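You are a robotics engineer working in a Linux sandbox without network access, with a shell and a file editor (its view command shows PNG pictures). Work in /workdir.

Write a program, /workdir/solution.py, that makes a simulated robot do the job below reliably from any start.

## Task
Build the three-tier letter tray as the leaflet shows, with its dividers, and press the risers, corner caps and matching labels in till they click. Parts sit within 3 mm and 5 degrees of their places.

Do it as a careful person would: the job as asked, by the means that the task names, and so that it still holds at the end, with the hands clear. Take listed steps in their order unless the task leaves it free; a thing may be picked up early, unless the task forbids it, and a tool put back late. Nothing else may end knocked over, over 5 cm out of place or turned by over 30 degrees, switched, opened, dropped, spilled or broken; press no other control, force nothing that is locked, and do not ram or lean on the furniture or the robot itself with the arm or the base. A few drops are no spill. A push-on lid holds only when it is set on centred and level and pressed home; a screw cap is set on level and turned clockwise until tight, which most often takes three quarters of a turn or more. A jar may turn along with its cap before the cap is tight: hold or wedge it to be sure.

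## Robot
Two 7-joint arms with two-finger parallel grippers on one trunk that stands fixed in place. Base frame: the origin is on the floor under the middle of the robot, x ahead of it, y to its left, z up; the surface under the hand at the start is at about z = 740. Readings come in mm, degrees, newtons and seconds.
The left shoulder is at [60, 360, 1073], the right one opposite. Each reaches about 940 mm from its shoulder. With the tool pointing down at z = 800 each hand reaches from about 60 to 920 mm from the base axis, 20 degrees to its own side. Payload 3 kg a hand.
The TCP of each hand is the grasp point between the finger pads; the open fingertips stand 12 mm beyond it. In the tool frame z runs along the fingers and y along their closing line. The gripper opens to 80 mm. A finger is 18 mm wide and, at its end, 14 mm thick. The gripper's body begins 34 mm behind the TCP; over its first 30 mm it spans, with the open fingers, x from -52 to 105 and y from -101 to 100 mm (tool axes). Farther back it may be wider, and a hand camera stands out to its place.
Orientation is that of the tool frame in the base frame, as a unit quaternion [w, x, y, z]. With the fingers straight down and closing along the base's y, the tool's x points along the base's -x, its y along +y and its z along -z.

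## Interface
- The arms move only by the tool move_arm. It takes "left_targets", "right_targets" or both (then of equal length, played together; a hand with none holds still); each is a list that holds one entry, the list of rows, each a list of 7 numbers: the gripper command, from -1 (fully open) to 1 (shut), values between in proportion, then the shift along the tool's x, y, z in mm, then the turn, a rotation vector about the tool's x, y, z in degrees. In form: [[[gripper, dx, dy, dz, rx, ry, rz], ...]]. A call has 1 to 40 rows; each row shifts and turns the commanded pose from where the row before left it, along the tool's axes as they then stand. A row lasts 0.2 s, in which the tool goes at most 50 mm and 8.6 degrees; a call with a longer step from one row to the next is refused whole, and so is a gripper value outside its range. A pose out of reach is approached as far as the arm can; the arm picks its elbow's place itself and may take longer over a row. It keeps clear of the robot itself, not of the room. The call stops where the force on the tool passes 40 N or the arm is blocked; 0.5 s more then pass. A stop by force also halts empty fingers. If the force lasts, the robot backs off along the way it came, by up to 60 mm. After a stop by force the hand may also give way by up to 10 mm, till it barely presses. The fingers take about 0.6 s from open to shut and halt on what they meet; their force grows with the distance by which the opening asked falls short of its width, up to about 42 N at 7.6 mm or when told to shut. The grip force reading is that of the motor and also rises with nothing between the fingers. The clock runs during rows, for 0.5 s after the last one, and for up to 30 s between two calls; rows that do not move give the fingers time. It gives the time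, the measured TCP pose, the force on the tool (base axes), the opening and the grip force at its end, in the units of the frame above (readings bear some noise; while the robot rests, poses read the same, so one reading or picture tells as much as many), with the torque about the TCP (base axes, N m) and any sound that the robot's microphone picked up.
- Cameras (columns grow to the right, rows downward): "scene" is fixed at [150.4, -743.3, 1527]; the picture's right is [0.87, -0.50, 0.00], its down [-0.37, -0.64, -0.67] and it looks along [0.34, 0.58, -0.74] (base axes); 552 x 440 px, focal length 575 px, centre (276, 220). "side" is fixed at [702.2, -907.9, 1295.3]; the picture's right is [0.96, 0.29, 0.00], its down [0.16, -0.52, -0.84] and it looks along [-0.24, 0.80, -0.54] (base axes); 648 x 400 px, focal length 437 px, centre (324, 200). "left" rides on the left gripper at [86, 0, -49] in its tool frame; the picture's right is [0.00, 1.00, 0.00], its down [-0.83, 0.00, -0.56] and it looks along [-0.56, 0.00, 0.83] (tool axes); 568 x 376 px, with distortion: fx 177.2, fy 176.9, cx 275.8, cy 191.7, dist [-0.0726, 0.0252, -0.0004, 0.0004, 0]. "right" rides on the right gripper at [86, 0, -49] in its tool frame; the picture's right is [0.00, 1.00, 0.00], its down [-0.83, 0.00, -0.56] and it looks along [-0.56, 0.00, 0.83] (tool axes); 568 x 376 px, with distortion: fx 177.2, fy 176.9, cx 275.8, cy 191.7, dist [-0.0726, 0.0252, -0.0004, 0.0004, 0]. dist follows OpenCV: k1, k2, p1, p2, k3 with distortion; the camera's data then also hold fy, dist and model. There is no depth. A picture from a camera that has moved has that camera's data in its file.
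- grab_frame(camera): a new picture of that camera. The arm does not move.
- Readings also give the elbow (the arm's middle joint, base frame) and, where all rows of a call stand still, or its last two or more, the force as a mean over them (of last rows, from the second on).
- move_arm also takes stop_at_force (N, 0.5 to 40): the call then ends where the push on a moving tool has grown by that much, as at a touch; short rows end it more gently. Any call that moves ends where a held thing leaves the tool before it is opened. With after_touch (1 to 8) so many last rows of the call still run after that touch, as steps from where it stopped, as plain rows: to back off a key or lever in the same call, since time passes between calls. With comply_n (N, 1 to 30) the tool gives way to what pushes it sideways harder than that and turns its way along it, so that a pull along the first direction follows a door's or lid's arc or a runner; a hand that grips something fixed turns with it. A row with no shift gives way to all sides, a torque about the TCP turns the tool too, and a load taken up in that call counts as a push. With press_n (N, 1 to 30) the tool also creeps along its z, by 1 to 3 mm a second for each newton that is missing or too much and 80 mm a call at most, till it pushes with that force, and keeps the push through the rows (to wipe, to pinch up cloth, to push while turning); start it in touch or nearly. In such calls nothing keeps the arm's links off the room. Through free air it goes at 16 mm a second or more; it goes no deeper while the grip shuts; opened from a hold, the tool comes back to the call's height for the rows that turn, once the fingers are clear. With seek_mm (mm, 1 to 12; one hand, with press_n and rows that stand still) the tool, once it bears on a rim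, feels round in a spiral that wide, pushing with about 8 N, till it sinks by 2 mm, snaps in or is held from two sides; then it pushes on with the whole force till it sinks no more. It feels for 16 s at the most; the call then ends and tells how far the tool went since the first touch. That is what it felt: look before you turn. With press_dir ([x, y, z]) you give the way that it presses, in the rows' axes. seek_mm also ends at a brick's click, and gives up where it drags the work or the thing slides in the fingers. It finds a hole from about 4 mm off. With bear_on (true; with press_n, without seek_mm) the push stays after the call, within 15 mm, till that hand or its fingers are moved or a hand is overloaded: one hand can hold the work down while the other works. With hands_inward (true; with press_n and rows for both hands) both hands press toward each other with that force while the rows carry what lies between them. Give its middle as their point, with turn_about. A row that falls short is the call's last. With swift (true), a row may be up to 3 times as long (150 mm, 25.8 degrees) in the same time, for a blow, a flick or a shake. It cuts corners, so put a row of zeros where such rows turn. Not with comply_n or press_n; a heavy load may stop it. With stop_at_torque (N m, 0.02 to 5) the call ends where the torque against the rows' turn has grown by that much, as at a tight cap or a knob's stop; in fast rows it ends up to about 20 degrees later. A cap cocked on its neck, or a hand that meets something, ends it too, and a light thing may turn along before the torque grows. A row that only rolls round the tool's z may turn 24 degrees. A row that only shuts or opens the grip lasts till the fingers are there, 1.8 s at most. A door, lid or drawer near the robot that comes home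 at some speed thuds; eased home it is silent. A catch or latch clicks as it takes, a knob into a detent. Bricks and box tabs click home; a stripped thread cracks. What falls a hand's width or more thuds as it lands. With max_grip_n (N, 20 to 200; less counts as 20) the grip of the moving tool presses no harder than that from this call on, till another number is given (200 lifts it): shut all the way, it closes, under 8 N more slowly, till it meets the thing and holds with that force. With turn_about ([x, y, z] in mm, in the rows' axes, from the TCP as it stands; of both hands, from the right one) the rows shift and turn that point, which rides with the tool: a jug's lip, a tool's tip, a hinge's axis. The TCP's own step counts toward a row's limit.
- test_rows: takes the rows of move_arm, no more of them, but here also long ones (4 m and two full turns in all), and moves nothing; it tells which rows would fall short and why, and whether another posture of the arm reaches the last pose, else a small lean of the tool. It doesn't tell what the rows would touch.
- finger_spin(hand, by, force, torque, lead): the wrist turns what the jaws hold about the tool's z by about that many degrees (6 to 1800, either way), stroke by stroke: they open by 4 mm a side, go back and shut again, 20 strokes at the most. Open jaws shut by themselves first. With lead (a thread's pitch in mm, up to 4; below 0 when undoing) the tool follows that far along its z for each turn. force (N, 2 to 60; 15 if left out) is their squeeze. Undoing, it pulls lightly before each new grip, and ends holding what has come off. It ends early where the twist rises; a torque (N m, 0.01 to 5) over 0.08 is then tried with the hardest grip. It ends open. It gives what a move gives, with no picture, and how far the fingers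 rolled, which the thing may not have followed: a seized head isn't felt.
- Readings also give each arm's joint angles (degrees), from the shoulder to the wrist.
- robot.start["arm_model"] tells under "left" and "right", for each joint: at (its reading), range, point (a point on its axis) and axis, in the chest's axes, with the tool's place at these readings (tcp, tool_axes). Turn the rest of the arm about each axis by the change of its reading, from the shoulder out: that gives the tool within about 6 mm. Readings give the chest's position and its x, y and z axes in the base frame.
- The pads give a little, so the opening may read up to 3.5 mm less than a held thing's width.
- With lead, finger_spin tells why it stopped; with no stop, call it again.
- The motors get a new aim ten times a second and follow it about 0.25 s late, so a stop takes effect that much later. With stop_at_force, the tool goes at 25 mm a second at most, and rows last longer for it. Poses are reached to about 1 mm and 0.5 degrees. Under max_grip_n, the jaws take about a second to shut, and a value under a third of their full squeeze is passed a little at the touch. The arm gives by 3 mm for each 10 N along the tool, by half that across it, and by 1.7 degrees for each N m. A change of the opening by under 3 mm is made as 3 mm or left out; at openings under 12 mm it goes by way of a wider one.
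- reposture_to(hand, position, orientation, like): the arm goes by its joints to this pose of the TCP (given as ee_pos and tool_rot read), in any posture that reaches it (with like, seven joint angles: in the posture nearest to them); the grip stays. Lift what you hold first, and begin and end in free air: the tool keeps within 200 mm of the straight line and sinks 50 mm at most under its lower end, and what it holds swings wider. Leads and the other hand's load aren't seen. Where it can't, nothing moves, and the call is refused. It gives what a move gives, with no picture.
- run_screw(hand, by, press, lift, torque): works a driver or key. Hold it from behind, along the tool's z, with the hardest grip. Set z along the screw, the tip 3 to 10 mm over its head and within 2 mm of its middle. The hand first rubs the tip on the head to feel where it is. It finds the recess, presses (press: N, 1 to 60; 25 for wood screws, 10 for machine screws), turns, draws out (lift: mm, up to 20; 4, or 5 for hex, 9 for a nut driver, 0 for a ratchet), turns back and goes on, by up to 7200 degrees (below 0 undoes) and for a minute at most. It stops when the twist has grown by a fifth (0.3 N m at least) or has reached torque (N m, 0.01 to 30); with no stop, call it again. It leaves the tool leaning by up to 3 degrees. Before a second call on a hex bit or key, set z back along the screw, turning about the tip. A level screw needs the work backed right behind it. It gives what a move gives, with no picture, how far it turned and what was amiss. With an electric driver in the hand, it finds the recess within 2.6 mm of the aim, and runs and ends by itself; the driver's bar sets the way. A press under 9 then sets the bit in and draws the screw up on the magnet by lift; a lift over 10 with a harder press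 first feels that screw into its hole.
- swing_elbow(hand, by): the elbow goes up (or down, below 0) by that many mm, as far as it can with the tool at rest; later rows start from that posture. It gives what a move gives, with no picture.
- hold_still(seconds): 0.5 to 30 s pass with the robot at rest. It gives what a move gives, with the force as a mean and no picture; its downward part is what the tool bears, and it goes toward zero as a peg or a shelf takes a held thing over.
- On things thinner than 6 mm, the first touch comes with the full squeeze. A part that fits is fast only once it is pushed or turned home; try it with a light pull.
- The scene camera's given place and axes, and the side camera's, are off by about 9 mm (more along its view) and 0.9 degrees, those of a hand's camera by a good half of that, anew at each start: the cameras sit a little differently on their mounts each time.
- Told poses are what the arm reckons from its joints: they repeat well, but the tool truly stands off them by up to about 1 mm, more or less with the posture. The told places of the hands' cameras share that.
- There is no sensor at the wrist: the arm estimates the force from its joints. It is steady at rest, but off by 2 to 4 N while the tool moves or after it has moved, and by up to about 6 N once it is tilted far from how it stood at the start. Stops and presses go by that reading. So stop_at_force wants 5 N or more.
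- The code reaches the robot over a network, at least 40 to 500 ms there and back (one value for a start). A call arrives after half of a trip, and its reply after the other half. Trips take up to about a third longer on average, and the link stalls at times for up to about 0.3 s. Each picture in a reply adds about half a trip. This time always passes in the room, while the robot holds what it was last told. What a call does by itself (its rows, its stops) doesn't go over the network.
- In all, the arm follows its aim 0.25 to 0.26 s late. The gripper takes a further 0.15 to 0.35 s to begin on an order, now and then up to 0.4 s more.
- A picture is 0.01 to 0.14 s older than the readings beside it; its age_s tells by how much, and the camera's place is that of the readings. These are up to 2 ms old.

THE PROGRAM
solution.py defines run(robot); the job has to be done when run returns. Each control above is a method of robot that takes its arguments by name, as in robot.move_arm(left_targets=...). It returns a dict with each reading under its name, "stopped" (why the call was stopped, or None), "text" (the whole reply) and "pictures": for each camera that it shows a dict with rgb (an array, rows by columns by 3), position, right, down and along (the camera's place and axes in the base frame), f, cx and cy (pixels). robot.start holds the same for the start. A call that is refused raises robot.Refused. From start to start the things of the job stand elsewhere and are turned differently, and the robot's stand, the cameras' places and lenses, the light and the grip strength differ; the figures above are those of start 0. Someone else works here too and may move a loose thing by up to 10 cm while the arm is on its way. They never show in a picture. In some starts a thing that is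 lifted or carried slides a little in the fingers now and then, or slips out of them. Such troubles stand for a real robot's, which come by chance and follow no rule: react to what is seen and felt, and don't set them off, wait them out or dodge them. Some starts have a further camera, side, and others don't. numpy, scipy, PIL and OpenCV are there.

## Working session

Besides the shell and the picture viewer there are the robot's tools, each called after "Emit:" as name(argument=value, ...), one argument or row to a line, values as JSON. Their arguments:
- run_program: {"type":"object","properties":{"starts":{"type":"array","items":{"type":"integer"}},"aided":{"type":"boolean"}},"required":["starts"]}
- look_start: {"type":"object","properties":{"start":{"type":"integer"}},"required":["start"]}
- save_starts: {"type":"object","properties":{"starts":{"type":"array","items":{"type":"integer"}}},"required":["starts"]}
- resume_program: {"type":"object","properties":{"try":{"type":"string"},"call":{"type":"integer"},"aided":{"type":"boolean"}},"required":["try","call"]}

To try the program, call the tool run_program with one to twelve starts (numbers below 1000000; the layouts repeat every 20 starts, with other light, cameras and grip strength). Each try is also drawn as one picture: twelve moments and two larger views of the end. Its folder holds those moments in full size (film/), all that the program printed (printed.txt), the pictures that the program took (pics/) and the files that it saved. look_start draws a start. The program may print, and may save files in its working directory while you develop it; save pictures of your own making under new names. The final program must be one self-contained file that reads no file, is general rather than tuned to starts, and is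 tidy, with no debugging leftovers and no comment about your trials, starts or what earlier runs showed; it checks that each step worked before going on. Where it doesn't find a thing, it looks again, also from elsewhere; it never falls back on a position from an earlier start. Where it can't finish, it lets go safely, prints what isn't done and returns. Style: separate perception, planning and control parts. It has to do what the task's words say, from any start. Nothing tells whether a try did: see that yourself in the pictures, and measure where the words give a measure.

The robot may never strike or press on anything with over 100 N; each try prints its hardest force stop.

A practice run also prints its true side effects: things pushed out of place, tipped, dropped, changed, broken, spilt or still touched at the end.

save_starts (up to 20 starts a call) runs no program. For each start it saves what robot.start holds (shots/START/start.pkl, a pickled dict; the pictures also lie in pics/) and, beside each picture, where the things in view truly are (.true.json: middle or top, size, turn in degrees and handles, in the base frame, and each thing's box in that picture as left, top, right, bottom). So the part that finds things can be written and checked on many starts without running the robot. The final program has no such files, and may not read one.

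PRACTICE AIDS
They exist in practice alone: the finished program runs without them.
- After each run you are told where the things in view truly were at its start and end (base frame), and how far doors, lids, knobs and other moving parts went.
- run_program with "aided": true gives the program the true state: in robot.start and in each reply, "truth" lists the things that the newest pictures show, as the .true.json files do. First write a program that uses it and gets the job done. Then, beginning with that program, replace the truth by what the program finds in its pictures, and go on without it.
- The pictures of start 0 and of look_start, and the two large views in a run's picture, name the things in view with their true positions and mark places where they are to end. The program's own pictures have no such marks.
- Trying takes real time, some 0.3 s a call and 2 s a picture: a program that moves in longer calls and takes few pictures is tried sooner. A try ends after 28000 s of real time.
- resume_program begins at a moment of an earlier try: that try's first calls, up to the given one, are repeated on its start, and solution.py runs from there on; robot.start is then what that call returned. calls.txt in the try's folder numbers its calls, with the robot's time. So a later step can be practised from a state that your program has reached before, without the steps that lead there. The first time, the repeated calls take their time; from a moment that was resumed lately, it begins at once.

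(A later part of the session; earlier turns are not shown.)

View /workdir/v/a.png

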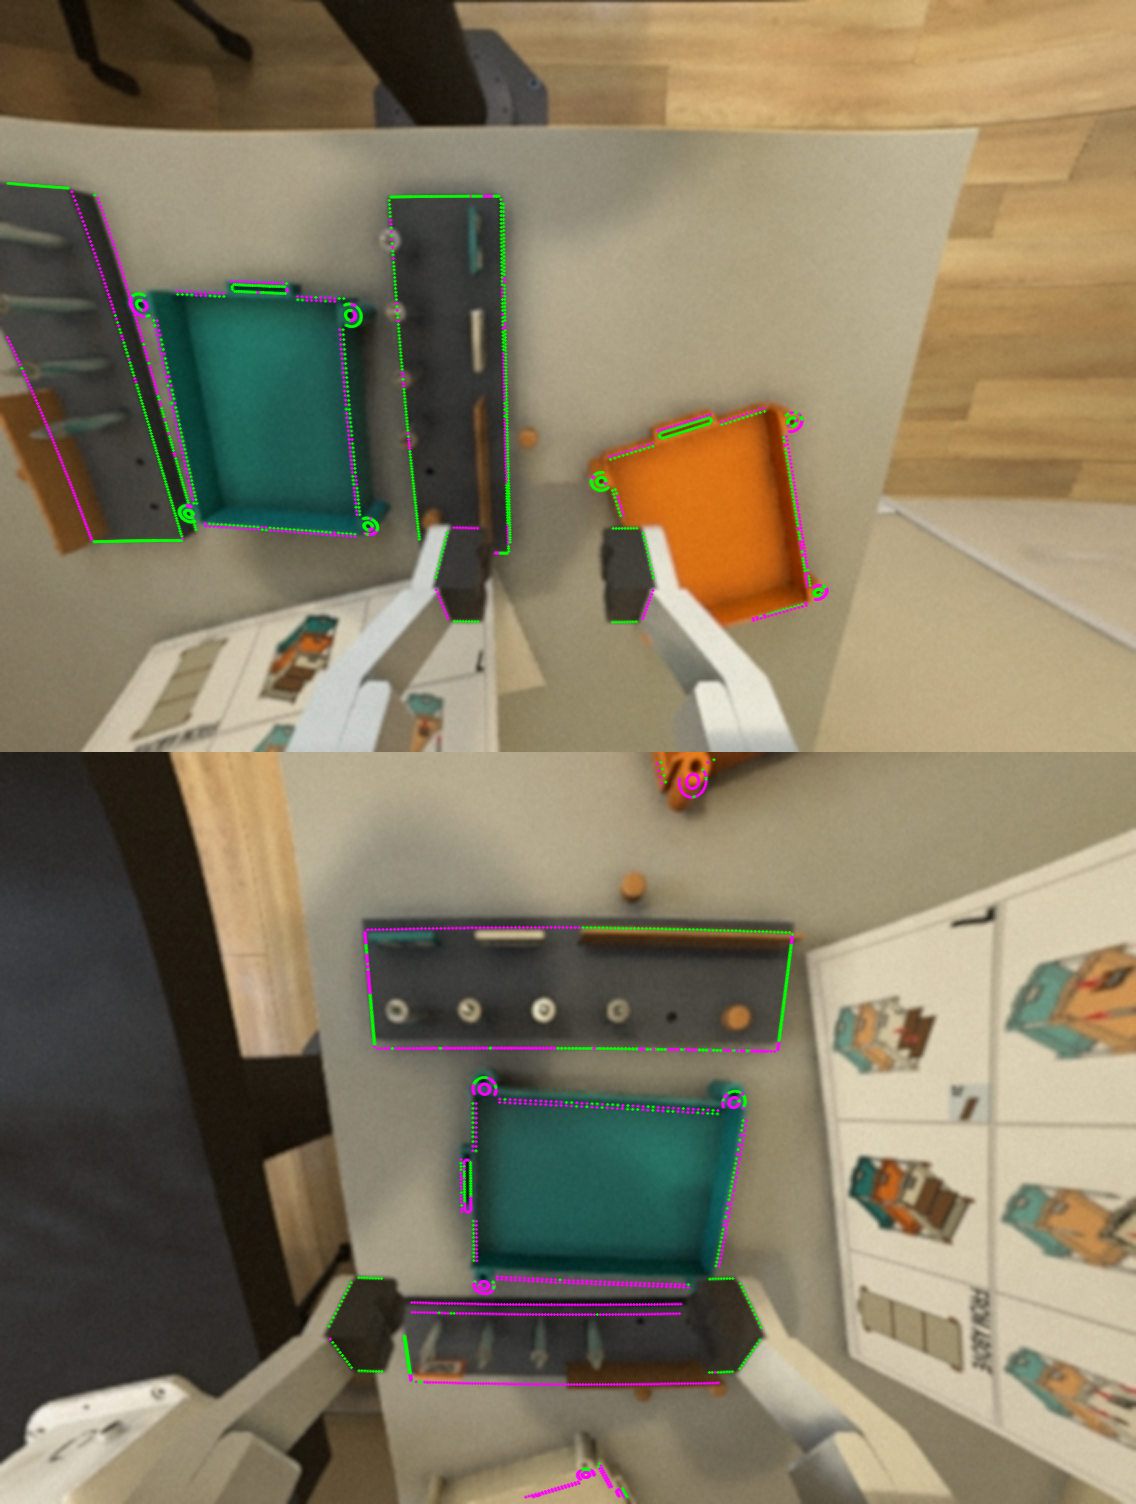

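```bash
cd /workdir && cat build.sh && wc -l src/*.py && cat src/20_vision.py
```

```text
#!/bin/bash
cd /workdir; cat src/*.py "$@" > solution.py; cat src/*.py > lib.py
    35 src/00_head.py
   420 src/10_geometry.py
   362 src/20_vision.py
   566 src/30_scene.py
   453 src/40_planning.py
   164 src/50_control.py
   187 src/55_lookout.py
   350 src/60_job.py
  2537 total

# ====================================================================== perception

NOMINAL_MOUNT = np.array([[0, -0.8268, -0.5625, 86.0], [1, 0, 0, 0], [0, -0.5625, 0.8268, -48.3], [0, 0, 0, 1]])
DIRECTIONS = np.radians(np.arange(8) * 22.5)
# Ways in which an edge may run in space; the level ones come first.
WAYS = np.array([(pose(yaw=yaw) @ pitched(rise))[:3, 0] for rise, step in ((0, 22.5), (30, 30), (60, 60), (90, 360))
                 for yaw in np.arange(0, 360 if rise else 180, step)])
COARSE, FINE = (8, 6, 4, 3, 2, 1.5, 1.5), (3, 2, 1.5, 1.5)


class View:
    """One picture of a hand's camera, taken with the TCP at position. mount is where the camera really sits on the tool."""

    def __init__(self, picture, position, opening, mount=NOMINAL_MOUNT):
        axes = np.c_[picture["right"], picture["down"], picture["along"]]
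        self.tool = pose(position)
        self.tool[:3, :3] = Rotation.from_matrix(axes @ NOMINAL_MOUNT[:3, :3].T).as_matrix()
        self.mount, self.fingers = mount, fingers(round(opening, 1))
        self.image = np.asarray(picture["rgb"], np.float32)
        self.focal = np.array([picture["f"], picture.get("fy", picture["f"])])
        self.centre = np.array([picture["cx"], picture["cy"]]) - 0.5
        self.lens = np.array(picture.get("dist", np.zeros(5)), float)
        self.blank = np.zeros(self.image.shape[:2], bool)

    @property
    def camera(self):
        return self.tool @ self.mount

    def project(self, points):
        local = apply(inv(self.camera), points)
        depth = np.maximum(local[..., 2], 0.3 * norm(local[..., :2]) + 1e-6)
        x, y = local[..., 0] / depth, local[..., 1] / depth
        k1, k2, p1, p2, k3 = self.lens
        r2 = x * x + y * y
        scale = 1 + r2 * (k1 + r2 * (k2 + r2 * k3))
        return np.stack([x * scale + 2 * p1 * x * y + p2 * (r2 + 2 * x * x),
                         y * scale + p1 * (r2 + 2 * y * y) + 2 * p2 * x * y], -1) * self.focal + self.centre

    def on_level(self, pixels, z):
        """Where the rays of these pixels meet the height z."""
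        if not len(pixels):
            return np.zeros((0, 3))
        flat = cv2.undistortPoints(((pixels - self.centre) / self.focal)[:, None], np.eye(3), self.lens)[:, 0]
        rays = np.c_[flat, np.ones(len(flat))] @ self.camera[:3, :3].T
        return self.camera[:3, 3] + rays * (z - self.camera[2, 3]) / np.minimum(rays[:, 2:], -1e-3)

    def sample(self, pixels):
        pixels = pixels.astype(np.float32)
        return cv2.remap(self.image, pixels[..., 0], pixels[..., 1], cv2.INTER_CUBIC, None, cv2.BORDER_REPLICATE)

    def colours(self, points):
        return self.sample(self.project(points)[None])[0]

    def sees(self, points, blockers=(), hand_margin=0.7):
        """Which points lie in the picture, behind neither the hand nor the (shape, pose, margin) given."""
        pixels, eye = self.project(points), self.camera[:3, 3]
        seen = ((pixels > 3) & (pixels < np.array(self.image.shape[1::-1]) - 4)).all(1)
        seen[seen] = ~self.blank[tuple(np.rint(pixels[seen]).astype(int).T[::-1])]
        for shape, where, margin in [(PALM, self.tool, hand_margin), (self.fingers, self.tool, hand_margin), *blockers]:
            if seen.any():
                back = inv(where)
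                seen[seen] = ~shape.hides(apply(back, eye), apply(back, points[seen]), margin)
        return seen

    def edginess(self):
        """For each of eight directions, how clearly an edge runs that way through each pixel (0 to 255)."""
        smooth = cv2.GaussianBlur(self.image, (0, 0), 0.6)
        dx, dy = (cv2.Sobel(smooth, -1, *order, scale=1 / 8) for order in ((1, 0), (0, 1)))
        xx, xy, yy = (dx * dx).sum(2), (dx * dy).sum(2), (dy * dy).sum(2)
        total = xx + yy + max(36.0, 12 * float(np.median(xx + yy)))
        return np.array([np.clip(255 * ((yy - xx) * np.cos(2 * a) - 2 * xy * np.sin(2 * a)) / total, 0, 255)
                         for a in DIRECTIONS], np.uint8)

    def without(self, placed_shapes):
        """A copy of this view that is blind to the hand and to the edges of these shapes."""
        rows, columns = self.image.shape[:2]
        pixels = np.stack(np.meshgrid(np.arange(2.0, columns, 4), np.arange(2.0, rows, 4)), -1)
        boards = [(shape, where, 5) for shape, where in placed_shapes if shape is LEAFLET]
        hidden = ~self.sees(self.on_level(pixels.reshape(-1, 2), TABLE_Z), boards, hand_margin=1.5)
        blank = cv2.resize(hidden.reshape(pixels.shape[:2]).astype(np.uint8), (columns, rows))
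        wires = np.vstack([apply(where, np.r_[shape.wires, shape.edges.point] if shape.edges else shape.wires)
                           for shape, where in placed_shapes])
        wires = wires[self.sees(wires, [(shape, where, -1) for shape, where in placed_shapes])]
        blank[tuple(np.rint(self.project(wires)).astype(int).T[::-1])] = 1
        other = copy.copy(self)
        other.blank = cv2.dilate(blank, np.ones((5, 5))) > 0
        other.edginess = self.edginess * ~other.blank
        return other

    def edge_grid(self, xs, ys, z, ways=WAYS[:8]):
        """The edginess of a level grid of points, for each of the ways in which an edge might run through them."""
        points = np.stack(np.meshgrid(xs, ys, [z], indexing="ij"), -1)[:, :, 0]
        pixels, sight = self.project(points), points - self.camera[:3, 3]
        along_x, along_y = np.gradient(pixels, axis=(0, 1))
        along_z = (sight[..., :1] * along_x + sight[..., 1:2] * along_y) / np.maximum(-sight[..., 2:], 1)
        size = np.array(self.image.shape[1::-1])
        inside = ((pixels > 1) & (pixels < size - 2)).all(-1)
        grid = np.zeros((len(ways), *inside.shape), np.uint8)
        if inside.any():
            blur = np.ones([1 + 2 * int(np.percentile(norm(along_x[inside]), 80) / 2)] * 2, np.uint8)
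            edginess = np.array([cv2.dilate(channel, blur) for channel in self.edginess])
            slopes = np.stack([along_x[inside], along_y[inside], along_z[inside]]).astype(np.float32)
            column, row = np.rint(pixels[inside]).astype(int).T
            grid[:, inside] = edginess[direction_of(np.tensordot(ways.astype(np.float32), slopes, 1)), row, column]
        return grid


def direction_of(vectors):
    return np.rint(np.arctan2(vectors[..., 1], vectors[..., 0]) / DIRECTIONS[1]).astype(int) % 8


class Match:
    """Model edges compared with a picture: how far across each lies the picture's nearest edge."""

    def __init__(self, view, edges, reach):
        self.point = edges.point
        self.pixel = view.project(edges.point)
        slope = np.stack([view.project(edges.point + 0.05 * axis) - self.pixel for axis in np.eye(3)], -1) / 0.05
        along = np.einsum("nij,nj->ni", slope, edges.tangent)
        length = norm(along) + 1e-9
        self.normal = np.c_[along[:, 1], -along[:, 0]] / length[:, None]
        self.slope = np.einsum("ni,nij->nj", self.normal, slope)
        to_twin = (self.slope * edges.twin).sum(1)
        self.inward = np.sign(to_twin)
        blurred = np.where(norm(edges.twin) > 0, np.clip((np.abs(to_twin) - 1.5) / 2.5, 0.2, 1) ** 2, 1)
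        self.share = edges.weight * np.minimum(length, 1.5)
        self.offset, self.contrast = self._search(view, np.sign((self.slope * edges.dark).sum(1)), reach)
        self.weight = self.share * self.contrast ** 2 / (self.contrast ** 2 + 15 ** 2) * (blurred if reach < 3.5 else 1)

    def _search(self, view, dark_side, reach):
        if not len(self.point):
            return np.zeros(0), np.zeros(0)
        steps = np.arange(-reach - 1.0, reach + 1.01, 0.5)
        line = self.pixel[:, None] + steps[:, None] * self.normal[:, None]
        sideways = self.normal[:, None, ::-1] * (-1, 1)
        profile = sum(view.sample(line + k * sideways) for k in (-0.8, 0, 0.8)) / 3
        change = profile[:, 2:] - profile[:, :-2]
        strength, steps = norm(change), steps[1:-1]
        middle = strength[:, 1:-1]
        peak = (middle >= strength[:, 2:]) & (middle > strength[:, :-2])
        peak &= change[:, 1:-1].sum(2) * dark_side[:, None] <= 0
        merit = peak * np.sqrt(middle) * np.exp(-(steps[1:-1] / reach) ** 2)
        best, rows = merit.argmax(1) + 1, np.arange(len(merit))
        before, at, after = (strength[rows, best + k] for k in (-1, 0, 1))
        offset = steps[best] + 0.25 * (before - after) / np.minimum(before - 2 * at + after, -1e-6)
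        found = merit.max(1) > 0
        return offset * found, at * found

    def jacobian(self, frame):
        """Pixels per mm and per degree of the model's motion, along and about the axes of frame."""
        slope = self.slope @ frame[:3, :3]
        return np.c_[slope, np.radians(np.cross(apply(inv(frame), self.point), slope))]

    @property
    def agreeing(self):
        return (self.share * (np.abs(self.offset) < 0.7) * np.clip(self.contrast / 8 - 0.5, 0, 1)).sum()


def solve_robustly(jacobian, offset, weight, reach, drift, spread):
    """The step that best explains the offsets, given how far each unknown has drifted and may spread."""
    step, prior = np.zeros(len(spread)), 1 / np.asarray(spread, float) ** 2
    for _ in range(6):
        trust = weight / (1 + ((offset - jacobian @ step) / (0.3 * reach)) ** 2) / 0.5 ** 2
        information = jacobian.T @ (jacobian * trust[:, None]) + np.diag(prior)
        step = np.linalg.solve(information, jacobian.T @ (trust * offset) - prior * drift)
    return step


def own_edges(view, shape, where):
    """The edges of a shape that face a camera."""
    eye = apply(inv(where), view.camera[:3, 3])
    edges = shape.edges_from(eye)
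    return edges.only(~shape.hides(eye, edges.point, -0.3)).moved(where)


def visible_edges(view, group, others):
    """The edges of the (shape, pose) pairs in group that neither they nor the others hide."""
    eye = view.camera[:3, 3]
    edges = Edges.join([shape.edges_from(apply(inv(where), eye)).moved(where) for shape, where in group])
    blockers = [(s, p, -0.3) for s, p in group] + [(s, p, 1.2) for s, p in others]
    return edges.only(view.sees(edges.point, blockers))


def match_group(view, group, others, reach):
    return Match(view, visible_edges(view, group, others), reach)


def match_pads(view, reach):
    return Match(view, view.fingers.edges.moved(view.tool), reach)


class Fit:
    """The pose at which a rigid group of shapes best agrees with some views.

    members are (shape, pose in the group); spread is how far the guess may be off, along and
    about its own axes. Narrow faces may all look a little too wide or too thin, which is a
    seventh unknown. score is the share of the visible edges that the pictures confirm.
    """

    def __init__(self, members, guess, views, spread, reaches=FINE, others=()):
        self.pose = guess
        for reach in reaches:
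            group = [(shape, self.pose @ local) for shape, local in members]
            matches = [match_group(view, group, others, reach) for view in views]
            self.pose = self.pose @ twist(solve_robustly(
                np.vstack([np.c_[m.jacobian(self.pose), m.inward] for m in matches]),
                np.concatenate([m.offset for m in matches]), np.concatenate([m.weight for m in matches]),
                reach, np.r_[untwist(inv(guess) @ self.pose), 0], np.r_[spread, 0.3]))
        self.support = sum(m.agreeing for m in matches)
        self.score = self.support / max(sum(m.share.sum() for m in matches), 1.0)
        self.merit = self.score * self.support / (self.support + 20)


def sweep(templates, guess, reach, turn, cell, count):
    """Slide and turn level edges over the table; give the poses at which the pictures show them best.

    templates are (edges as they lie at guess, the views to look in).
    """
    steps = np.ceil(np.broadcast_to(reach, 2) / cell).astype(int)
    radius = max(norm(edges.point[:, :2] - guess[:2, 3]).max(initial=cell) for edges, _ in templates)
    yaws = np.linspace(-turn, turn, 1 + 2 * int(np.ceil(np.radians(turn) * radius / cell)))
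    scores = np.zeros((len(yaws), *(2 * steps + 1)), np.float32)
    for edges, views in templates:
        heights = np.rint(edges.point[:, 2] / (3 * cell))
        for height in np.unique(heights):
            layer = edges.only(heights == height)
            turned = [layer.moved(nudged(guess, [0, 0, 0, 0, 0, yaw]) @ inv(guess)) for yaw in yaws]
            cells = np.rint((np.array([t.point[:, :2] for t in turned]) - guess[:2, 3]) / cell).astype(int)
            low, high = cells.min((0, 1)), cells.max((0, 1))
            xs, ys = (guess[k, 3] + cell * np.arange(low[k] - steps[k], high[k] + steps[k] + 1) for k in (0, 1))
            grid = np.max([view.edge_grid(xs, ys, layer.point[:, 2].mean()) for view in views], axis=0)
            windows = np.lib.stride_tricks.sliding_window_view(grid, scores.shape[1:], axis=(1, 2))
            for score, t, (i, j) in zip(scores, turned, np.moveaxis(cells - low, 2, 1)):
                score += np.einsum("n,nij->ij", layer.weight.astype(np.float32), windows[direction_of(t.tangent), i, j])
    return [nudged(guess, [*((peak[1:] - steps) * cell), 0, 0, 0, yaws[peak[0]]])
            for peak in highest_peaks(scores, count)]


def tumble(shape, turns, views, middle, reach, heights, cell, count):
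    """The poses at which the views best show a shape that is turned in one of these ways.

    Its middle is within reach of the given one, and its lowest point is between the two heights.
    """
    steps = np.ceil(np.r_[np.broadcast_to(reach, 2), np.ptp(heights) / 2] / cell).astype(int)
    poses = [resting(shape, turn, middle[:2], np.mean(heights)) for turn in turns]
    templates = []
    for where in poses:
        edges = Edges.join([shape.edges_from(apply(inv(where), view.camera[:3, 3])) for view in views[:2]])
        length = np.cumsum(norm(edges.tangent) * edges.weight)
        templates.append(edges.only(np.searchsorted(length, (np.arange(64) + 0.5) / 64 * length[-1])).moved(where))
    cells = np.rint(np.array([edges.point for edges in templates]) / cell).astype(int)
    low, high = cells.min((0, 1)), cells.max((0, 1))
    xs, ys, zs = (cell * np.arange(low[k] - steps[k], high[k] + steps[k] + 1) for k in range(3))
    volume = np.array([np.sort([view.edge_grid(xs, ys, z, WAYS) for view in views], axis=0)[-3:].sum(0, np.uint16)
                       for z in zs]).transpose(1, 2, 3, 0).copy()
    windows = np.lib.stride_tricks.sliding_window_view(volume, 2 * steps + 1, axis=(1, 2, 3))
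    (best, which), by_turn = np.zeros((2, *windows.shape[4:]), int), []
    for index, (edges, (i, j, k)) in enumerate(zip(templates, np.moveaxis(cells - low, 2, 1))):
        score = windows[np.abs(edges.tangent @ WAYS.T).argmax(1), i, j, k].sum(0, np.uint16)
        by_turn.append((score.max(), index, np.unravel_index(score.argmax(), score.shape)))
        which[score > best] = index
        best = np.maximum(best, score)
    by_place = [(which[tuple(peak)], peak) for peak in highest_peaks(best, count)]
    found = []
    for index, peak in by_place + [entry[1:] for entry in sorted(by_turn, reverse=True)]:
        where = shifted(poses[index], (peak - steps) * cell)
        if len(found) < 2 * count and all(mismatch(shape, where, other) > 3 * cell for other in found):
            found.append(where)
    return found


def best_shifts(sightings, reach, cell, count=1):
    """The shifts at which the pictures show some edges best.

    sightings are (view, edges, frame); shifts and their reach go along the axes of each frame.
    """
    axes = [cell * np.arange(-np.ceil(r / cell), np.ceil(r / cell) + 1) for r in reach]
    shifts = np.stack(np.meshgrid(*axes, indexing="ij"), -1)
    scores = np.zeros(shifts.shape[:3])
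    for view, edges, frame in sightings:
        edginess = np.array([cv2.blur(cv2.dilate(channel, np.ones((3, 3))), (3, 3)) for channel in view.edginess])
        directions = direction_of(view.project(edges.point + 0.1 * edges.tangent) - view.project(edges.point))
        for point, direction, weight in zip(edges.point, directions, edges.weight):
            pixels = np.rint(view.project(point + shifts @ frame[:3, :3].T)).astype(int)
            column, row = np.moveaxis(np.clip(pixels, 0, np.array(edginess.shape[:0:-1]) - 1), -1, 0)
            scores += weight * edginess[direction, row, column]
    return shifts[tuple(highest_peaks(scores, count).T)]


def highest_peaks(scores, count):
    peaks = np.argwhere(scores == maximum_filter(scores, 5, mode="nearest"))
    return peaks[np.argsort(-scores[tuple(peaks.T)])[:count]]


def level_edges(edges, most):
    """At most so many of the edges that run level."""
    level = np.flatnonzero(np.abs(edges.tangent[:, 2]) < 0.2 * norm(edges.tangent))
    return edges.only(level[::1 + len(level) // most])


def locate(members, guess, views, reach, turn, spread, others=()):
    """The best fit of a group that stands within reach mm and turn degrees of the guess."""
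    group = [(shape, guess @ local) for shape, local in members]
    templates = [(level_edges(visible_edges(view, group, others), 200), [view]) for view in views]
    distance = min(norm(view.camera[:3, 3] - e.point).min(initial=400) for (e, _), view in zip(templates, views))
    cell = max(distance / 130, reach / 12)
    unmoved = Fit(members, guess, views, spread, FINE, others)
    moved = max((Fit(members, g, views, spread, FINE, others) for g in sweep(templates, guess, reach, turn, cell, 4)),
                key=lambda fit: fit.merit)
    return moved if moved.merit > 1.08 * unmoved.merit else unmoved


def find_mount(views):
    """Where a camera roughly sits on its tool, from how its finger pads show."""
    pads = [(v, v.fingers.edges.only(slice(None, None, 3)).moved(v.tool), v.tool) for v in views]
    shift = best_shifts(pads, (21, 18, 21), 1.5)[0]
    for view in views:
        view.mount = shifted(view.mount, -shift)
    return calibrate(views, [])


def calibrate(views, sightings):
    """Where a camera sits on its tool, from its own finger pads and from trays seen from several sides.

    sightings are (tray, its views). The trays' poses are refined along with the camera's.
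    """
    guesses = [tray.pose for tray, _ in sightings]
    told = [view.tool for view in views]
    correction = views[0].mount @ inv(NOMINAL_MOUNT)
    count = 6 * (1 + len(sightings) + len(views))
    spread = np.r_[[5, 5, 5, 1, 1, 1], [20, 20, 3, 0.1, 0.1, 5] * len(sightings), ([0.3] * 3 + [0.06] * 3) * len(views)]
    for reach in (5, 4, 3, 2, 2, 1.5, 1.5, 1.5):
        blocks = []
        for view in views:
            match = match_pads(view, min(reach, 3))
            blocks.append((match, {0: -match.jacobian(view.tool)}))
        for index, (tray, tray_views) in enumerate(sightings):
            for view in tray_views:
                match = match_group(view, [(tray.shape, tray.pose)], (), reach)
                moved = -match.jacobian(view.tool)
                blocks.append((match, {0: moved, 1 + index: match.jacobian(tray.pose),
                                       1 + len(sightings) + views.index(view): moved}))
        rows = []
        for match, columns in blocks:
            rows.append(np.zeros((len(match.offset), count)))
            for index, block in columns.items():
                rows[-1][:, 6 * index:6 * index + 6] = block
        drift = np.concatenate([untwist(correction)]
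                               + [untwist(inv(g) @ tray.pose) for g, (tray, _) in zip(guesses, sightings)]
                               + [untwist(inv(t) @ view.tool) for t, view in zip(told, views)])
        step = solve_robustly(np.vstack(rows), np.concatenate([m.offset for m, _ in blocks]),
                              np.concatenate([m.weight for m, _ in blocks]), reach, drift, spread)
        steps = [twist(s) for s in step.reshape(-1, 6)]
        correction = steps[0] @ correction
        for (tray, _), move in zip(sightings, steps[1:]):
            tray.pose = tray.pose @ move
        for view, move in zip(views, steps[1 + len(sightings):]):
            view.tool, view.mount = view.tool @ move, correction @ NOMINAL_MOUNT
    return correction @ NOMINAL_MOUNT
```

```bash
cd /workdir && cat t114.py && echo ------- && cat t79.py && echo ------ && cat t113.py
```

```text
from dbg import *
import glob,types,sys
d='runs/034_start463'
R=[load(f) for f in sorted(glob.glob(d+'/v*.pkl'))[:10]]
views={s:[] for s in SIDES}
for r in R: r['mount']=NOMINAL_MOUNT; views[r['side']].append(V(r))
told={id(v):v.tool for s in SIDES for v in views[s]}
sc=Scene()
def rep(tag):
    print(tag,[(t.name[:4],t.pose[:2,3].round(1),round(yaw_of(t.pose),1)) for t in sc.things])
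    for s in SIDES: print('  ',s,untwist(views[s][0].mount@inv(NOMINAL_MOUNT)),[untwist(inv(told[id(v)])@v.tool)[:3].round(1) for v in views[s]])
for s in SIDES: find_mount(views[s])
rep('pads'); allv=views['left']+views['right']
for _ in range(2):
    sc.things.clear(); find_trays(sc,allv); find_racks(sc,allv); rep('found')
    for s in SIDES: calibrate_on(sc,views[s])
    rep('cal')
ims=[draw(v,[match_group(v,[(t.shape,t.pose)],(),1.5) for t in sc.things]+[match_pads(v,1.5)],2) for v in views['left'][1:3]]
cv2.imwrite('v/a.png',np.vstack(ims))
-------
# offline survey on all stored runs -> t79.pkl ; python t79.py [dirs...]
from dbg import *
import sys,glob,time,multiprocessing as mp, types, lib
def survey_views(d):
    R=[load(f) for f in sorted(glob.glob(d+'/v*.pkl'))[:10]]
    if len(R)<10 or any('survey' not in r.get('by',['survey']) for r in R) or R[0]['call']>12: return None,None
    views={s:[] for s in SIDES}
    for r in R: r['mount']=NOMINAL_MOUNT; views[r['side']].append(V(r))
    truth={}
    for r in R:
        for t in r['truth'] or []: truth[(t['name'],tuple(t['centre']))]=t
    return views,list(truth.values())
def survey(d):
    views,truth=survey_views(d)
    if not views: return None
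    sc=Scene(); body=types.SimpleNamespace(scene=sc,arms={s:types.SimpleNamespace(mount=None) for s in SIDES}); lo=Lookout(body); lo.inspect=lambda cap:1
    for s in SIDES: body.arms[s].mount=find_mount(views[s])
    lo.take_stock(views,views['left']+views['right']); return sc,views,truth
def check(d):
    t0=time.time(); r=survey(d)
    if not r: return None
    sc,views,truth=r; bad=[]; errs=[]
    for t in truth:
        n=t['name'].replace('letter ','').replace('aluminium ','').replace('corner ','').replace(' tab','').replace('tray divider','divider')
        if n not in INVENTORY: continue
        e=min([norm(x.middle[:2]-t['centre'][:2]) for x in sc.all(n)]+[999]); errs.append(e*(n!='cap'))
        if e>(9 if n=='cap' else 2.5): bad.append((n,round(e,1)))
    line=f"{d[5:]} {time.time()-t0:.0f}s err {max(errs+[0]):.1f} missing {sc.missing()} bad {bad[:4]}"
    return d,line,bool(sc.missing() or bad),[(t.name,t.pose,sc.things.index(t.parent) if t.parent else None,t.row) for t in sc.things],{s:[(v.tool,v.mount) for v in views[s]] for s in SIDES}
if __name__=='__main__':
    ds=['runs/'+a.replace('/','_start') for a in sys.argv[1:]] or sorted(glob.glob('runs/02[1-9]_*')+glob.glob('runs/0[3-9]*'))
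    R=[r for r in mp.Pool(2).map(check,ds,1) if r]
    if len(sys.argv)<2: pickle.dump(R,open('t79.pkl','wb'))
    for r in R:
        if r[2] or len(sys.argv)>1: print(r[1])
    print(len(R),'surveys',sum(r[2] for r in R),'bad')
------
from dbg import *
import glob,types,sys
d='runs/034_start463'
R=[load(f) for f in sorted(glob.glob(d+'/v*.pkl'))[:45]]
R=[r for r in R if 'survey' in r['by'] and 'tour' in r['by']]
live={r['side']:r['mount'] for r in R}
views={s:[] for s in SIDES}
for r in R: r['mount']=NOMINAL_MOUNT; views[r['side']].append(V(r))
sc=Scene(); body=types.SimpleNamespace(scene=sc,arms={s:types.SimpleNamespace(mount=None) for s in SIDES}); lo=Lookout(body); lo.inspect=lambda cap:1
for s in SIDES:
    m=find_mount(views[s][:5]); print(s,untwist(m@inv(NOMINAL_MOUNT)),untwist(live[s]@inv(NOMINAL_MOUNT)))
    for v in views[s]: v.mount=m
lo.take_stock(views,views['left'][5:]+views['right'][5:])
for s in SIDES: print(s,untwist(body.arms[s].mount@inv(NOMINAL_MOUNT)))
for t in sc.things:
    if t.shape in (RACK,LABEL,DIVIDER): print(t.name,t.middle,round(yaw_of(t.pose),1),t.row)
allv=views['left']+views['right']
for rack in sc.all('rack'):
    for fit,near in search_table(RACK,754,90,allv,12): print(fit[:3,3],yaw_of(fit))
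    break
rack=sc.all('rack')[1]; near=best_views(allv,RACK,rack.pose,4); ims=[]
for shape,seat in rack_seats(rack.row):
    w=rack.pose@seat
    if shape is CAP: continue
    print('riser' if shape is RISER else 'plate',[round(Fit([(shape,SELF)],w,[v],(1.5,1.5,1,.5,.5,.5),FINE,[(t.shape,t.pose) for t in sc.all('rack')+sc.all('tray')]).merit,2) for v in best_views(near,shape,w,4)])
for v in near:
    m=match_group(v,[(RACK,rack.pose)]+[(s,rack.pose@q) for s,q in rack_seats(rack.row) if s is not CAP],(),1.5)
    ims.append(draw(v,[m],3,'auto'))
H=max(i.shape[0] for i in ims)
cv2.imwrite('v/a.png',np.hstack([np.pad(i,((0,H-i.shape[0]),(0,0),(0,0))) for i in ims]))
for r,v in zip([r for s in SIDES for r in R if r['side']==s],allv):
    sh=[untwist(inv(t.pose)@Fit([(t.shape,SELF)],t.pose,[v],(5,5,.05,.1,.1,2),COARSE).pose)[[0,1]].round(1) for t in [rack,sc['teal tray']]]
    print(r['call'],r['side'],v.tool[:3,3].round(1),round(heading(v.tool),1),round(r['pic'].get('age_s',0),2),untwist(inv(V(r).tool)@v.tool).round(1),sh)
```

```bash
cd /workdir && cat src/55_lookout.py && cat src/00_head.py && grep -n "def calibrate_on" -A22 src/30_scene.py
```

```text
# ====================================================================== looking about

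# Where a camera looks from: x, y (to the arm's own side), z, the tool's yaw (likewise) and the opening.
TOUR = [(470, 450, 1060, 0, 80), (430, 230, 1060, 0, 30), (490, 90, 1050, -90, 80),
        (540, 190, 990, 0, 50), (350, 190, 990, 0, 80)]
SECOND_TOUR = [(380, 400, 1000, -30, 80), (560, 370, 1000, 20, 50), (450, 290, 970, -90, 80),
               (560, 60, 1010, -20, 80), (370, 30, 1010, -40, 30)]

FAINT = 0.75                # a part that shows this clearly will do if no better one is found


class Lookout:
    """Takes the hands' cameras where they are needed and keeps the scene up to date."""

    def __init__(self, body):
        self.body, self.scene = body, body.scene

    def view_from(self, arm, tool):
        self.body.travel(arm, self.body.obstacles(arm).clear_height(arm.side, tool, 80))
        arm.move(arm.tool)
        return arm.look()

    def free_arms(self):
        return [arm for arm in self.body.arms.values() if not self.body.load(arm)]

    def tour(self, stops):
        """Views of the whole table, by side."""
        views = {}
        for arm in self.free_arms():
            self.body.free(arm.side)
            side, views[arm.side] = SIDES[arm.side], []
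            for x, y, z, yaw, arm.asked_opening in stops:
                views[arm.side].append(self.view_from(arm, viewpoint((x, y * side, z), yaw * side)))
        return views

    def overlook(self, point):
        """Three views of the table round a point."""
        arm = self.body.free(min(self.free_arms(), key=lambda a: norm(shoulder(a.side) - point)).side)
        arm.asked_opening, side = 80, SIDES[arm.side]
        return [self.view_from(arm, viewpoint((np.clip(point[0] + dx, 350, 560),
                                               side * np.clip(side * point[1] + dy, -150, 480), z), yaw * side))
                for dx, dy, z, yaw in ((-50, -40, 1060, 0), (20, 60, 1040, -80), (50, -20, 1020, -20))]

    def survey(self):
        """Calibrate the cameras and find everything."""
        for arm in self.body.arms.values():
            self.body.stand_aside(arm)
        views = {side: [] for side in SIDES}
        for stops in (TOUR, SECOND_TOUR):
            newest = self.tour(stops)
            for side in SIDES:
                if not views[side]:
                    self.body.arms[side].mount = find_mount(newest[side])
                views[side] += newest[side]
            self.take_stock(views, newest["left"] + newest["right"])
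            if not self.scene.missing():
                break
        for name in self.scene.missing():
            if INVENTORY[name][0] not in SMALL:
                raise Lost(f"the {name} is not to be found")
        self.scene.bare = bare_spots(self.scene, views["left"] + views["right"])

    def take_stock(self, views, newest):
        """Find everything afresh: the large things roughly, by them how the cameras sit, and then all of it exactly."""
        scene, everywhere = self.scene, views["left"] + views["right"]
        for _ in range(2):
            scene.things.clear()
            find_trays(scene, everywhere)
            find_racks(scene, everywhere)
            for side, arm in self.body.arms.items():
                arm.mount = calibrate_on(scene, views[side])
        find_table_edge(scene, everywhere)
        find_rack_contents(scene, everywhere)
        self.check_stands(newest)
        if len(scene.all("rack")) == 2:
            find_leaflet(scene, everywhere)
        if all(INVENTORY[name][0] in SMALL for name in scene.missing()):
            find_caps(scene, everywhere)
            for cap in scene.strays():
                with contextlib.suppress(Trouble):
                    if self.inspect(cap) < 1:
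                        scene.things.remove(cap)

    def widening_views(self, point):
        """Views of the place round a point, then of the whole table, then of the whole table from elsewhere."""
        yield self.overlook(point)
        for stops in (TOUR, SECOND_TOUR):
            yield sum(self.tour(stops).values(), [])

    def relocate(self, thing):
        """Find a tray or a rack again that is no longer where it was."""
        find = find_loose_tray if thing.shape in TRAYS and thing not in self.scene.stack() else find_moved
        thing.sure = any(find(self.scene, thing, views) for views in self.widening_views(thing.middle))
        if not thing.sure:
            raise Lost(f"the {thing.name} is not to be found")

    def inspect(self, part):
        """Look at a small part from close by and note how it rests. Give how clearly it shows: from 1 on it is sure."""
        def reachable(side, tool):
            return self.body.arms[side].can_follow([at_height(tool, max(tool[2, 3], 980)), tool])

        views, clearness, part.sure = [], 0, False
        for side, tool in close_viewpoints(self.scene, part, reachable):
            arm = self.body.free(side)
            arm.asked_opening = 80
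            views.append(self.view_from(arm, tool))
        if views and part.parent is not None:
            refit(self.scene, part.parent, views)
            clearness = all(stands_at(self.scene, part.shape, part.pose, [view]) for view in views)
        elif views:
            merit, where = (fit_cap if part.shape is CAP else fit_fallen)(self.scene, part, views)
            clearness = merit / (0.6 if part.shape is CAP else 0.45)
            if clearness > FAINT:
                part.pose = where
        part.sure = clearness >= 1
        return clearness

    def look_for(self, name, last, steps):
        """Find a small part, last seen near a point, and add it to the scene. It may also have dropped into a seat."""
        scene, shape, tried = self.scene, INVENTORY[name][0], []
        for width, views in enumerate(self.widening_views(last)):
            self.check_stands(views)
            seats = [(rack, seat) for rack in scene.all("rack") for kind, seat in empty_seats(scene, rack) if kind is shape]
            seats += [(scene[s.tray], raised(s.seat, 1)) for s in steps if (s.name, s.tray) == (name, steps[0].tray)]
            places = likely_places(scene, Thing(name, shape, pose(last)), views)[:4]
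            spots = np.array([last] + [apply(where, shape.middle) for where in places])[:, :2]
            seats = [(stand, seat) for stand, seat in seats
                     if (width == 2 or norm((stand.pose @ seat)[:2, 3] - spots).min() < 30)
                     and stands_at(scene, shape, stand.pose @ seat, views, 0.3)]
            for stand, where in seats + [(None, where) for where in places]:
                part = Thing(name, shape, where, stand)
                if all(norm(part.middle - other.middle) > 20 for _, other in tried if other.parent is stand):
                    with contextlib.suppress(OutOfReach):
                        tried.append((self.inspect(part), part))
                    if part.sure:
                        return scene.things.append(part)
        clearness, part = best_of(tried + [(0, None)])
        if clearness > FAINT:
            part.sure = True
            scene.things.append(part)

    def check_stands(self, views):
        """Bring the poses of the trays and racks that these views show up to date."""
        for thing in self.scene.all("tray") + self.scene.all("rack"):
            if not any(t.parent is thing for t in self.scene.all("tray")):
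                near = best_views(views, thing.shape, thing.pose, 2)
                if near and near[0].sees(apply(thing.pose, thing.shape.wires[::9])).mean() > 0.7:
                    if not refit(self.scene, thing, near):
                        find_moved(self.scene, thing, near)
                    turn_if_reversed(self.scene, thing, near)

    def catch_up(self, steps):
        """Look again for whatever is not sure to be where it was, large things first, and for what the next step lacks."""
        for thing in sorted(self.scene.things, key=lambda thing: thing.shape in SMALL):
            if not thing.sure and thing.shape in SMALL:
                self.scene.things.remove(thing)
                self.look_for(thing.name, thing.middle, steps)
            elif not thing.sure:
                self.relocate(thing)
        if not self.scene.spare(steps[0].name):
            self.look_for(steps[0].name, np.array([*TABLE_MIDDLE, TABLE_Z]), steps)
        if not self.scene.spare(steps[0].name):
            raise Lost(f"the {steps[0].name} is not to be found")

    def confirm(self, arm, part):
        """Look at a part from just over its hold; give whether it is there, and bring its pose up to date."""
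        view = arm.look()
        if part.shape is CAP and part.parent is None:
            merit, where = fit_cap(self.scene, part, [view])
            part.sure = merit > 0.7
            if part.sure:
                part.pose = where
        elif part.shape in TRAYS and tilt_of(part.pose) > 3:
            merit, where = fit_freely(self.scene, part, [view], part.pose, COARSE)
            part.sure = merit > 0.3
            if part.sure:
                part.pose = where
        elif part.parent is None or part.shape in TRAYS:
            part.sure = refit(self.scene, part, [view]) and not turn_if_reversed(self.scene, part, [view])
        elif refit(self.scene, part.parent, [view]):
            part.sure = stands_at(self.scene, part.shape, part.pose, [view], 0.3)
        else:
            part.parent.sure = False
            return False
        return part.sure
"""Build the three-tier letter tray in the order of its leaflet.

Lengths are in mm, angles in degrees, forces in newtons. A pose is a 4x4 matrix.

  geometry    poses, and the shapes of the parts and of the hand
  perception  finds the parts in the hand cameras' pictures and fits their edges
  planning    chooses grasps and routes that keep the hand clear of everything
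  control     moves the arms and feels for contact
  job         the leaflet's steps, each checked before the next
"""
import collections
import contextlib
import copy
import functools
import itertools

import cv2
import numpy as np
from scipy.ndimage import maximum_filter
from scipy.optimize import minimize
from scipy.spatial import ConvexHull
from scipy.spatial.transform import Rotation


class Trouble(Exception):
    """A step did not go as it should have."""


class OutOfReach(Trouble):
    """An arm could not follow its rows."""


class Lost(Exception):
    """The job cannot go on."""

257:def calibrate_on(scene, views):
258-    """Refine a camera's mount from the trays and racks that several of its views show."""
259-    things = scene.all("tray") + scene.all("rack")
260-    heights = [thing.pose[2, 3] for thing in things]
261-    sightings = [(thing, [view for view in views if norm(view.camera[:3, 3] - thing.pose[:3, 3]) < 450
262-                          and view.sees(apply(thing.pose, thing.shape.skin[::20])).mean() > 0.6]) for thing in things]
263-    mount = calibrate(views, [sighting for sighting in sightings if len(sighting[1]) > 1])
264-    for thing, z in zip(things, heights):
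265-        thing.pose = levelled(thing.pose, z)
266-    return mount
267-
268-
269-def between_pads(shape, held):
270-    local = apply(held, shape.skin)
271-    return ((np.abs(local[:, :2]) < (PAD_X + 2, 30)).all(1) & (local[:, 2] < PAD_TIP)).any()
272-
273-
274-def fit_in_hand(part, guess, view, others, play):
275-    """Fit a held part near a guess, which may be off by play: mm across and along the sight, and degrees."""
276-    x, _, z = apply(inv(view.tool) @ guess, part.shape.middle) - view.mount[:3, 3]
277-    frame = view.tool @ pitched(np.degrees(np.arctan2(x, z)))
278-    frame[:3, 3] = part.parent.pose[:3, 3]
279-    fit = Fit([(part.shape, inv(frame) @ guess)], frame, [view], play, FINE, others)
```

```bash
cd /workdir && python3 t114.py
```

```text
pads []
   left [ 3.29  1.56  5.86  0.01  1.15 -0.12] [array([0., 0., 0.]), array([0., 0., 0.]), array([0., 0., 0.]), array([0., 0., 0.]), array([0., 0., 0.])]
   right [ 2.15  2.82 12.29 -0.04  2.72  0.59] [array([0., 0., 0.]), array([0., 0., 0.]), array([0., 0., 0.]), array([0., 0., 0.]), array([0., 0., 0.])]
found [('crea', array([ 457.8, -475.3]), np.float64(113.1)), ('oran', array([648.3, 391.7]), np.float64(-71.5)), ('rack', array([ 490.2, -199.6]), np.float64(-0.2)), ('rack', array([508. , 143.2]), np.float64(0.3))]
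   left [ 3.29  1.56  5.86  0.01  1.15 -0.12] [array([0., 0., 0.]), array([0., 0., 0.]), array([0., 0., 0.]), array([0., 0., 0.]), array([0., 0., 0.])]
   right [ 2.15  2.82 12.29 -0.04  2.72  0.59] [array([0., 0., 0.]), array([0., 0., 0.]), array([0., 0., 0.]), array([0., 0., 0.]), array([0., 0., 0.])]
cal [('crea', array([ 468.3, -474.2]), np.float64(112.9)), ('oran', array([650.2, 389.7]), np.float64(-71.6)), ('rack', array([ 501.9, -198. ]), np.float64(-0.2)), ('rack', array([509.1, 146.5]), np.float64(-0.8))]
   left [3.28 1.59 5.87 0.18 0.59 0.02] [array([-0.4, -0.1,  0.1]), array([-0.2, -1. , -0.1]), array([ 1.9, -0.3,  1.1]), array([-0. , -0.7,  0.4]), array([ 0.4, -0.3, -0.8])]
   right [ 1.81  2.78 12.59 -0.14  0.53  0.37] [array([-0.3,  0.2,  0.6]), array([-0.5,  0.6, -0.2]), array([2.5, 0.2, 0. ]), array([-0.1,  0.4,  0.9]), array([ 0.6,  1.1, -0.5])]
found [('crea', array([ 468.3, -474.2]), np.float64(112.9)), ('oran', array([650.2, 389.7]), np.float64(-71.6)), ('teal', array([529.9, -24.5]), np.float64(-93.1)), ('rack', array([509.6, 143.7]), np.float64(-0.4)), ('rack', array([ 501.9, -198. ]), np.float64(-0.2))]
   left [3.28 1.59 5.87 0.18 0.59 0.02] [array([-0.4, -0.1,  0.1]), array([-0.2, -1. , -0.1]), array([ 1.9, -0.3,  1.1]), array([-0. , -0.7,  0.4]), array([ 0.4, -0.3, -0.8])]
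   right [ 1.81  2.78 12.59 -0.14  0.53  0.37] [array([-0.3,  0.2,  0.6]), array([-0.5,  0.6, -0.2]), array([2.5, 0.2, 0. ]), array([-0.1,  0.4,  0.9]), array([ 0.6,  1.1, -0.5])]
cal [('crea', array([ 470. , -475.3]), np.float64(112.8)), ('oran', array([650.6, 389.9]), np.float64(-71.6)), ('teal', array([531.1, -24.9]), np.float64(-93.1)), ('rack', array([510.6, 144. ]), np.float64(-0.5)), ('rack', array([ 503.7, -199.3]), np.float64(-0.1))]
   left [ 3.24  1.6   5.93  0.06  0.48 -0.01] [array([-0.3, -0.2, -0. ]), array([-0.2, -1.5, -0. ]), array([ 2.5, -0.3,  1.6]), array([ 0. , -0.7,  0.2]), array([ 0.4, -0.5, -0.8])]
   right [ 1.66  2.78 12.67 -0.05 -0.02  0.47] [array([ 0.2, -0.3,  0. ]), array([-0.2,  0.2,  0. ]), array([-0.2,  0.2, -0.1]), array([-0.2, -0.4,  0. ]), array([-0. ,  0.2, -0. ])]
```

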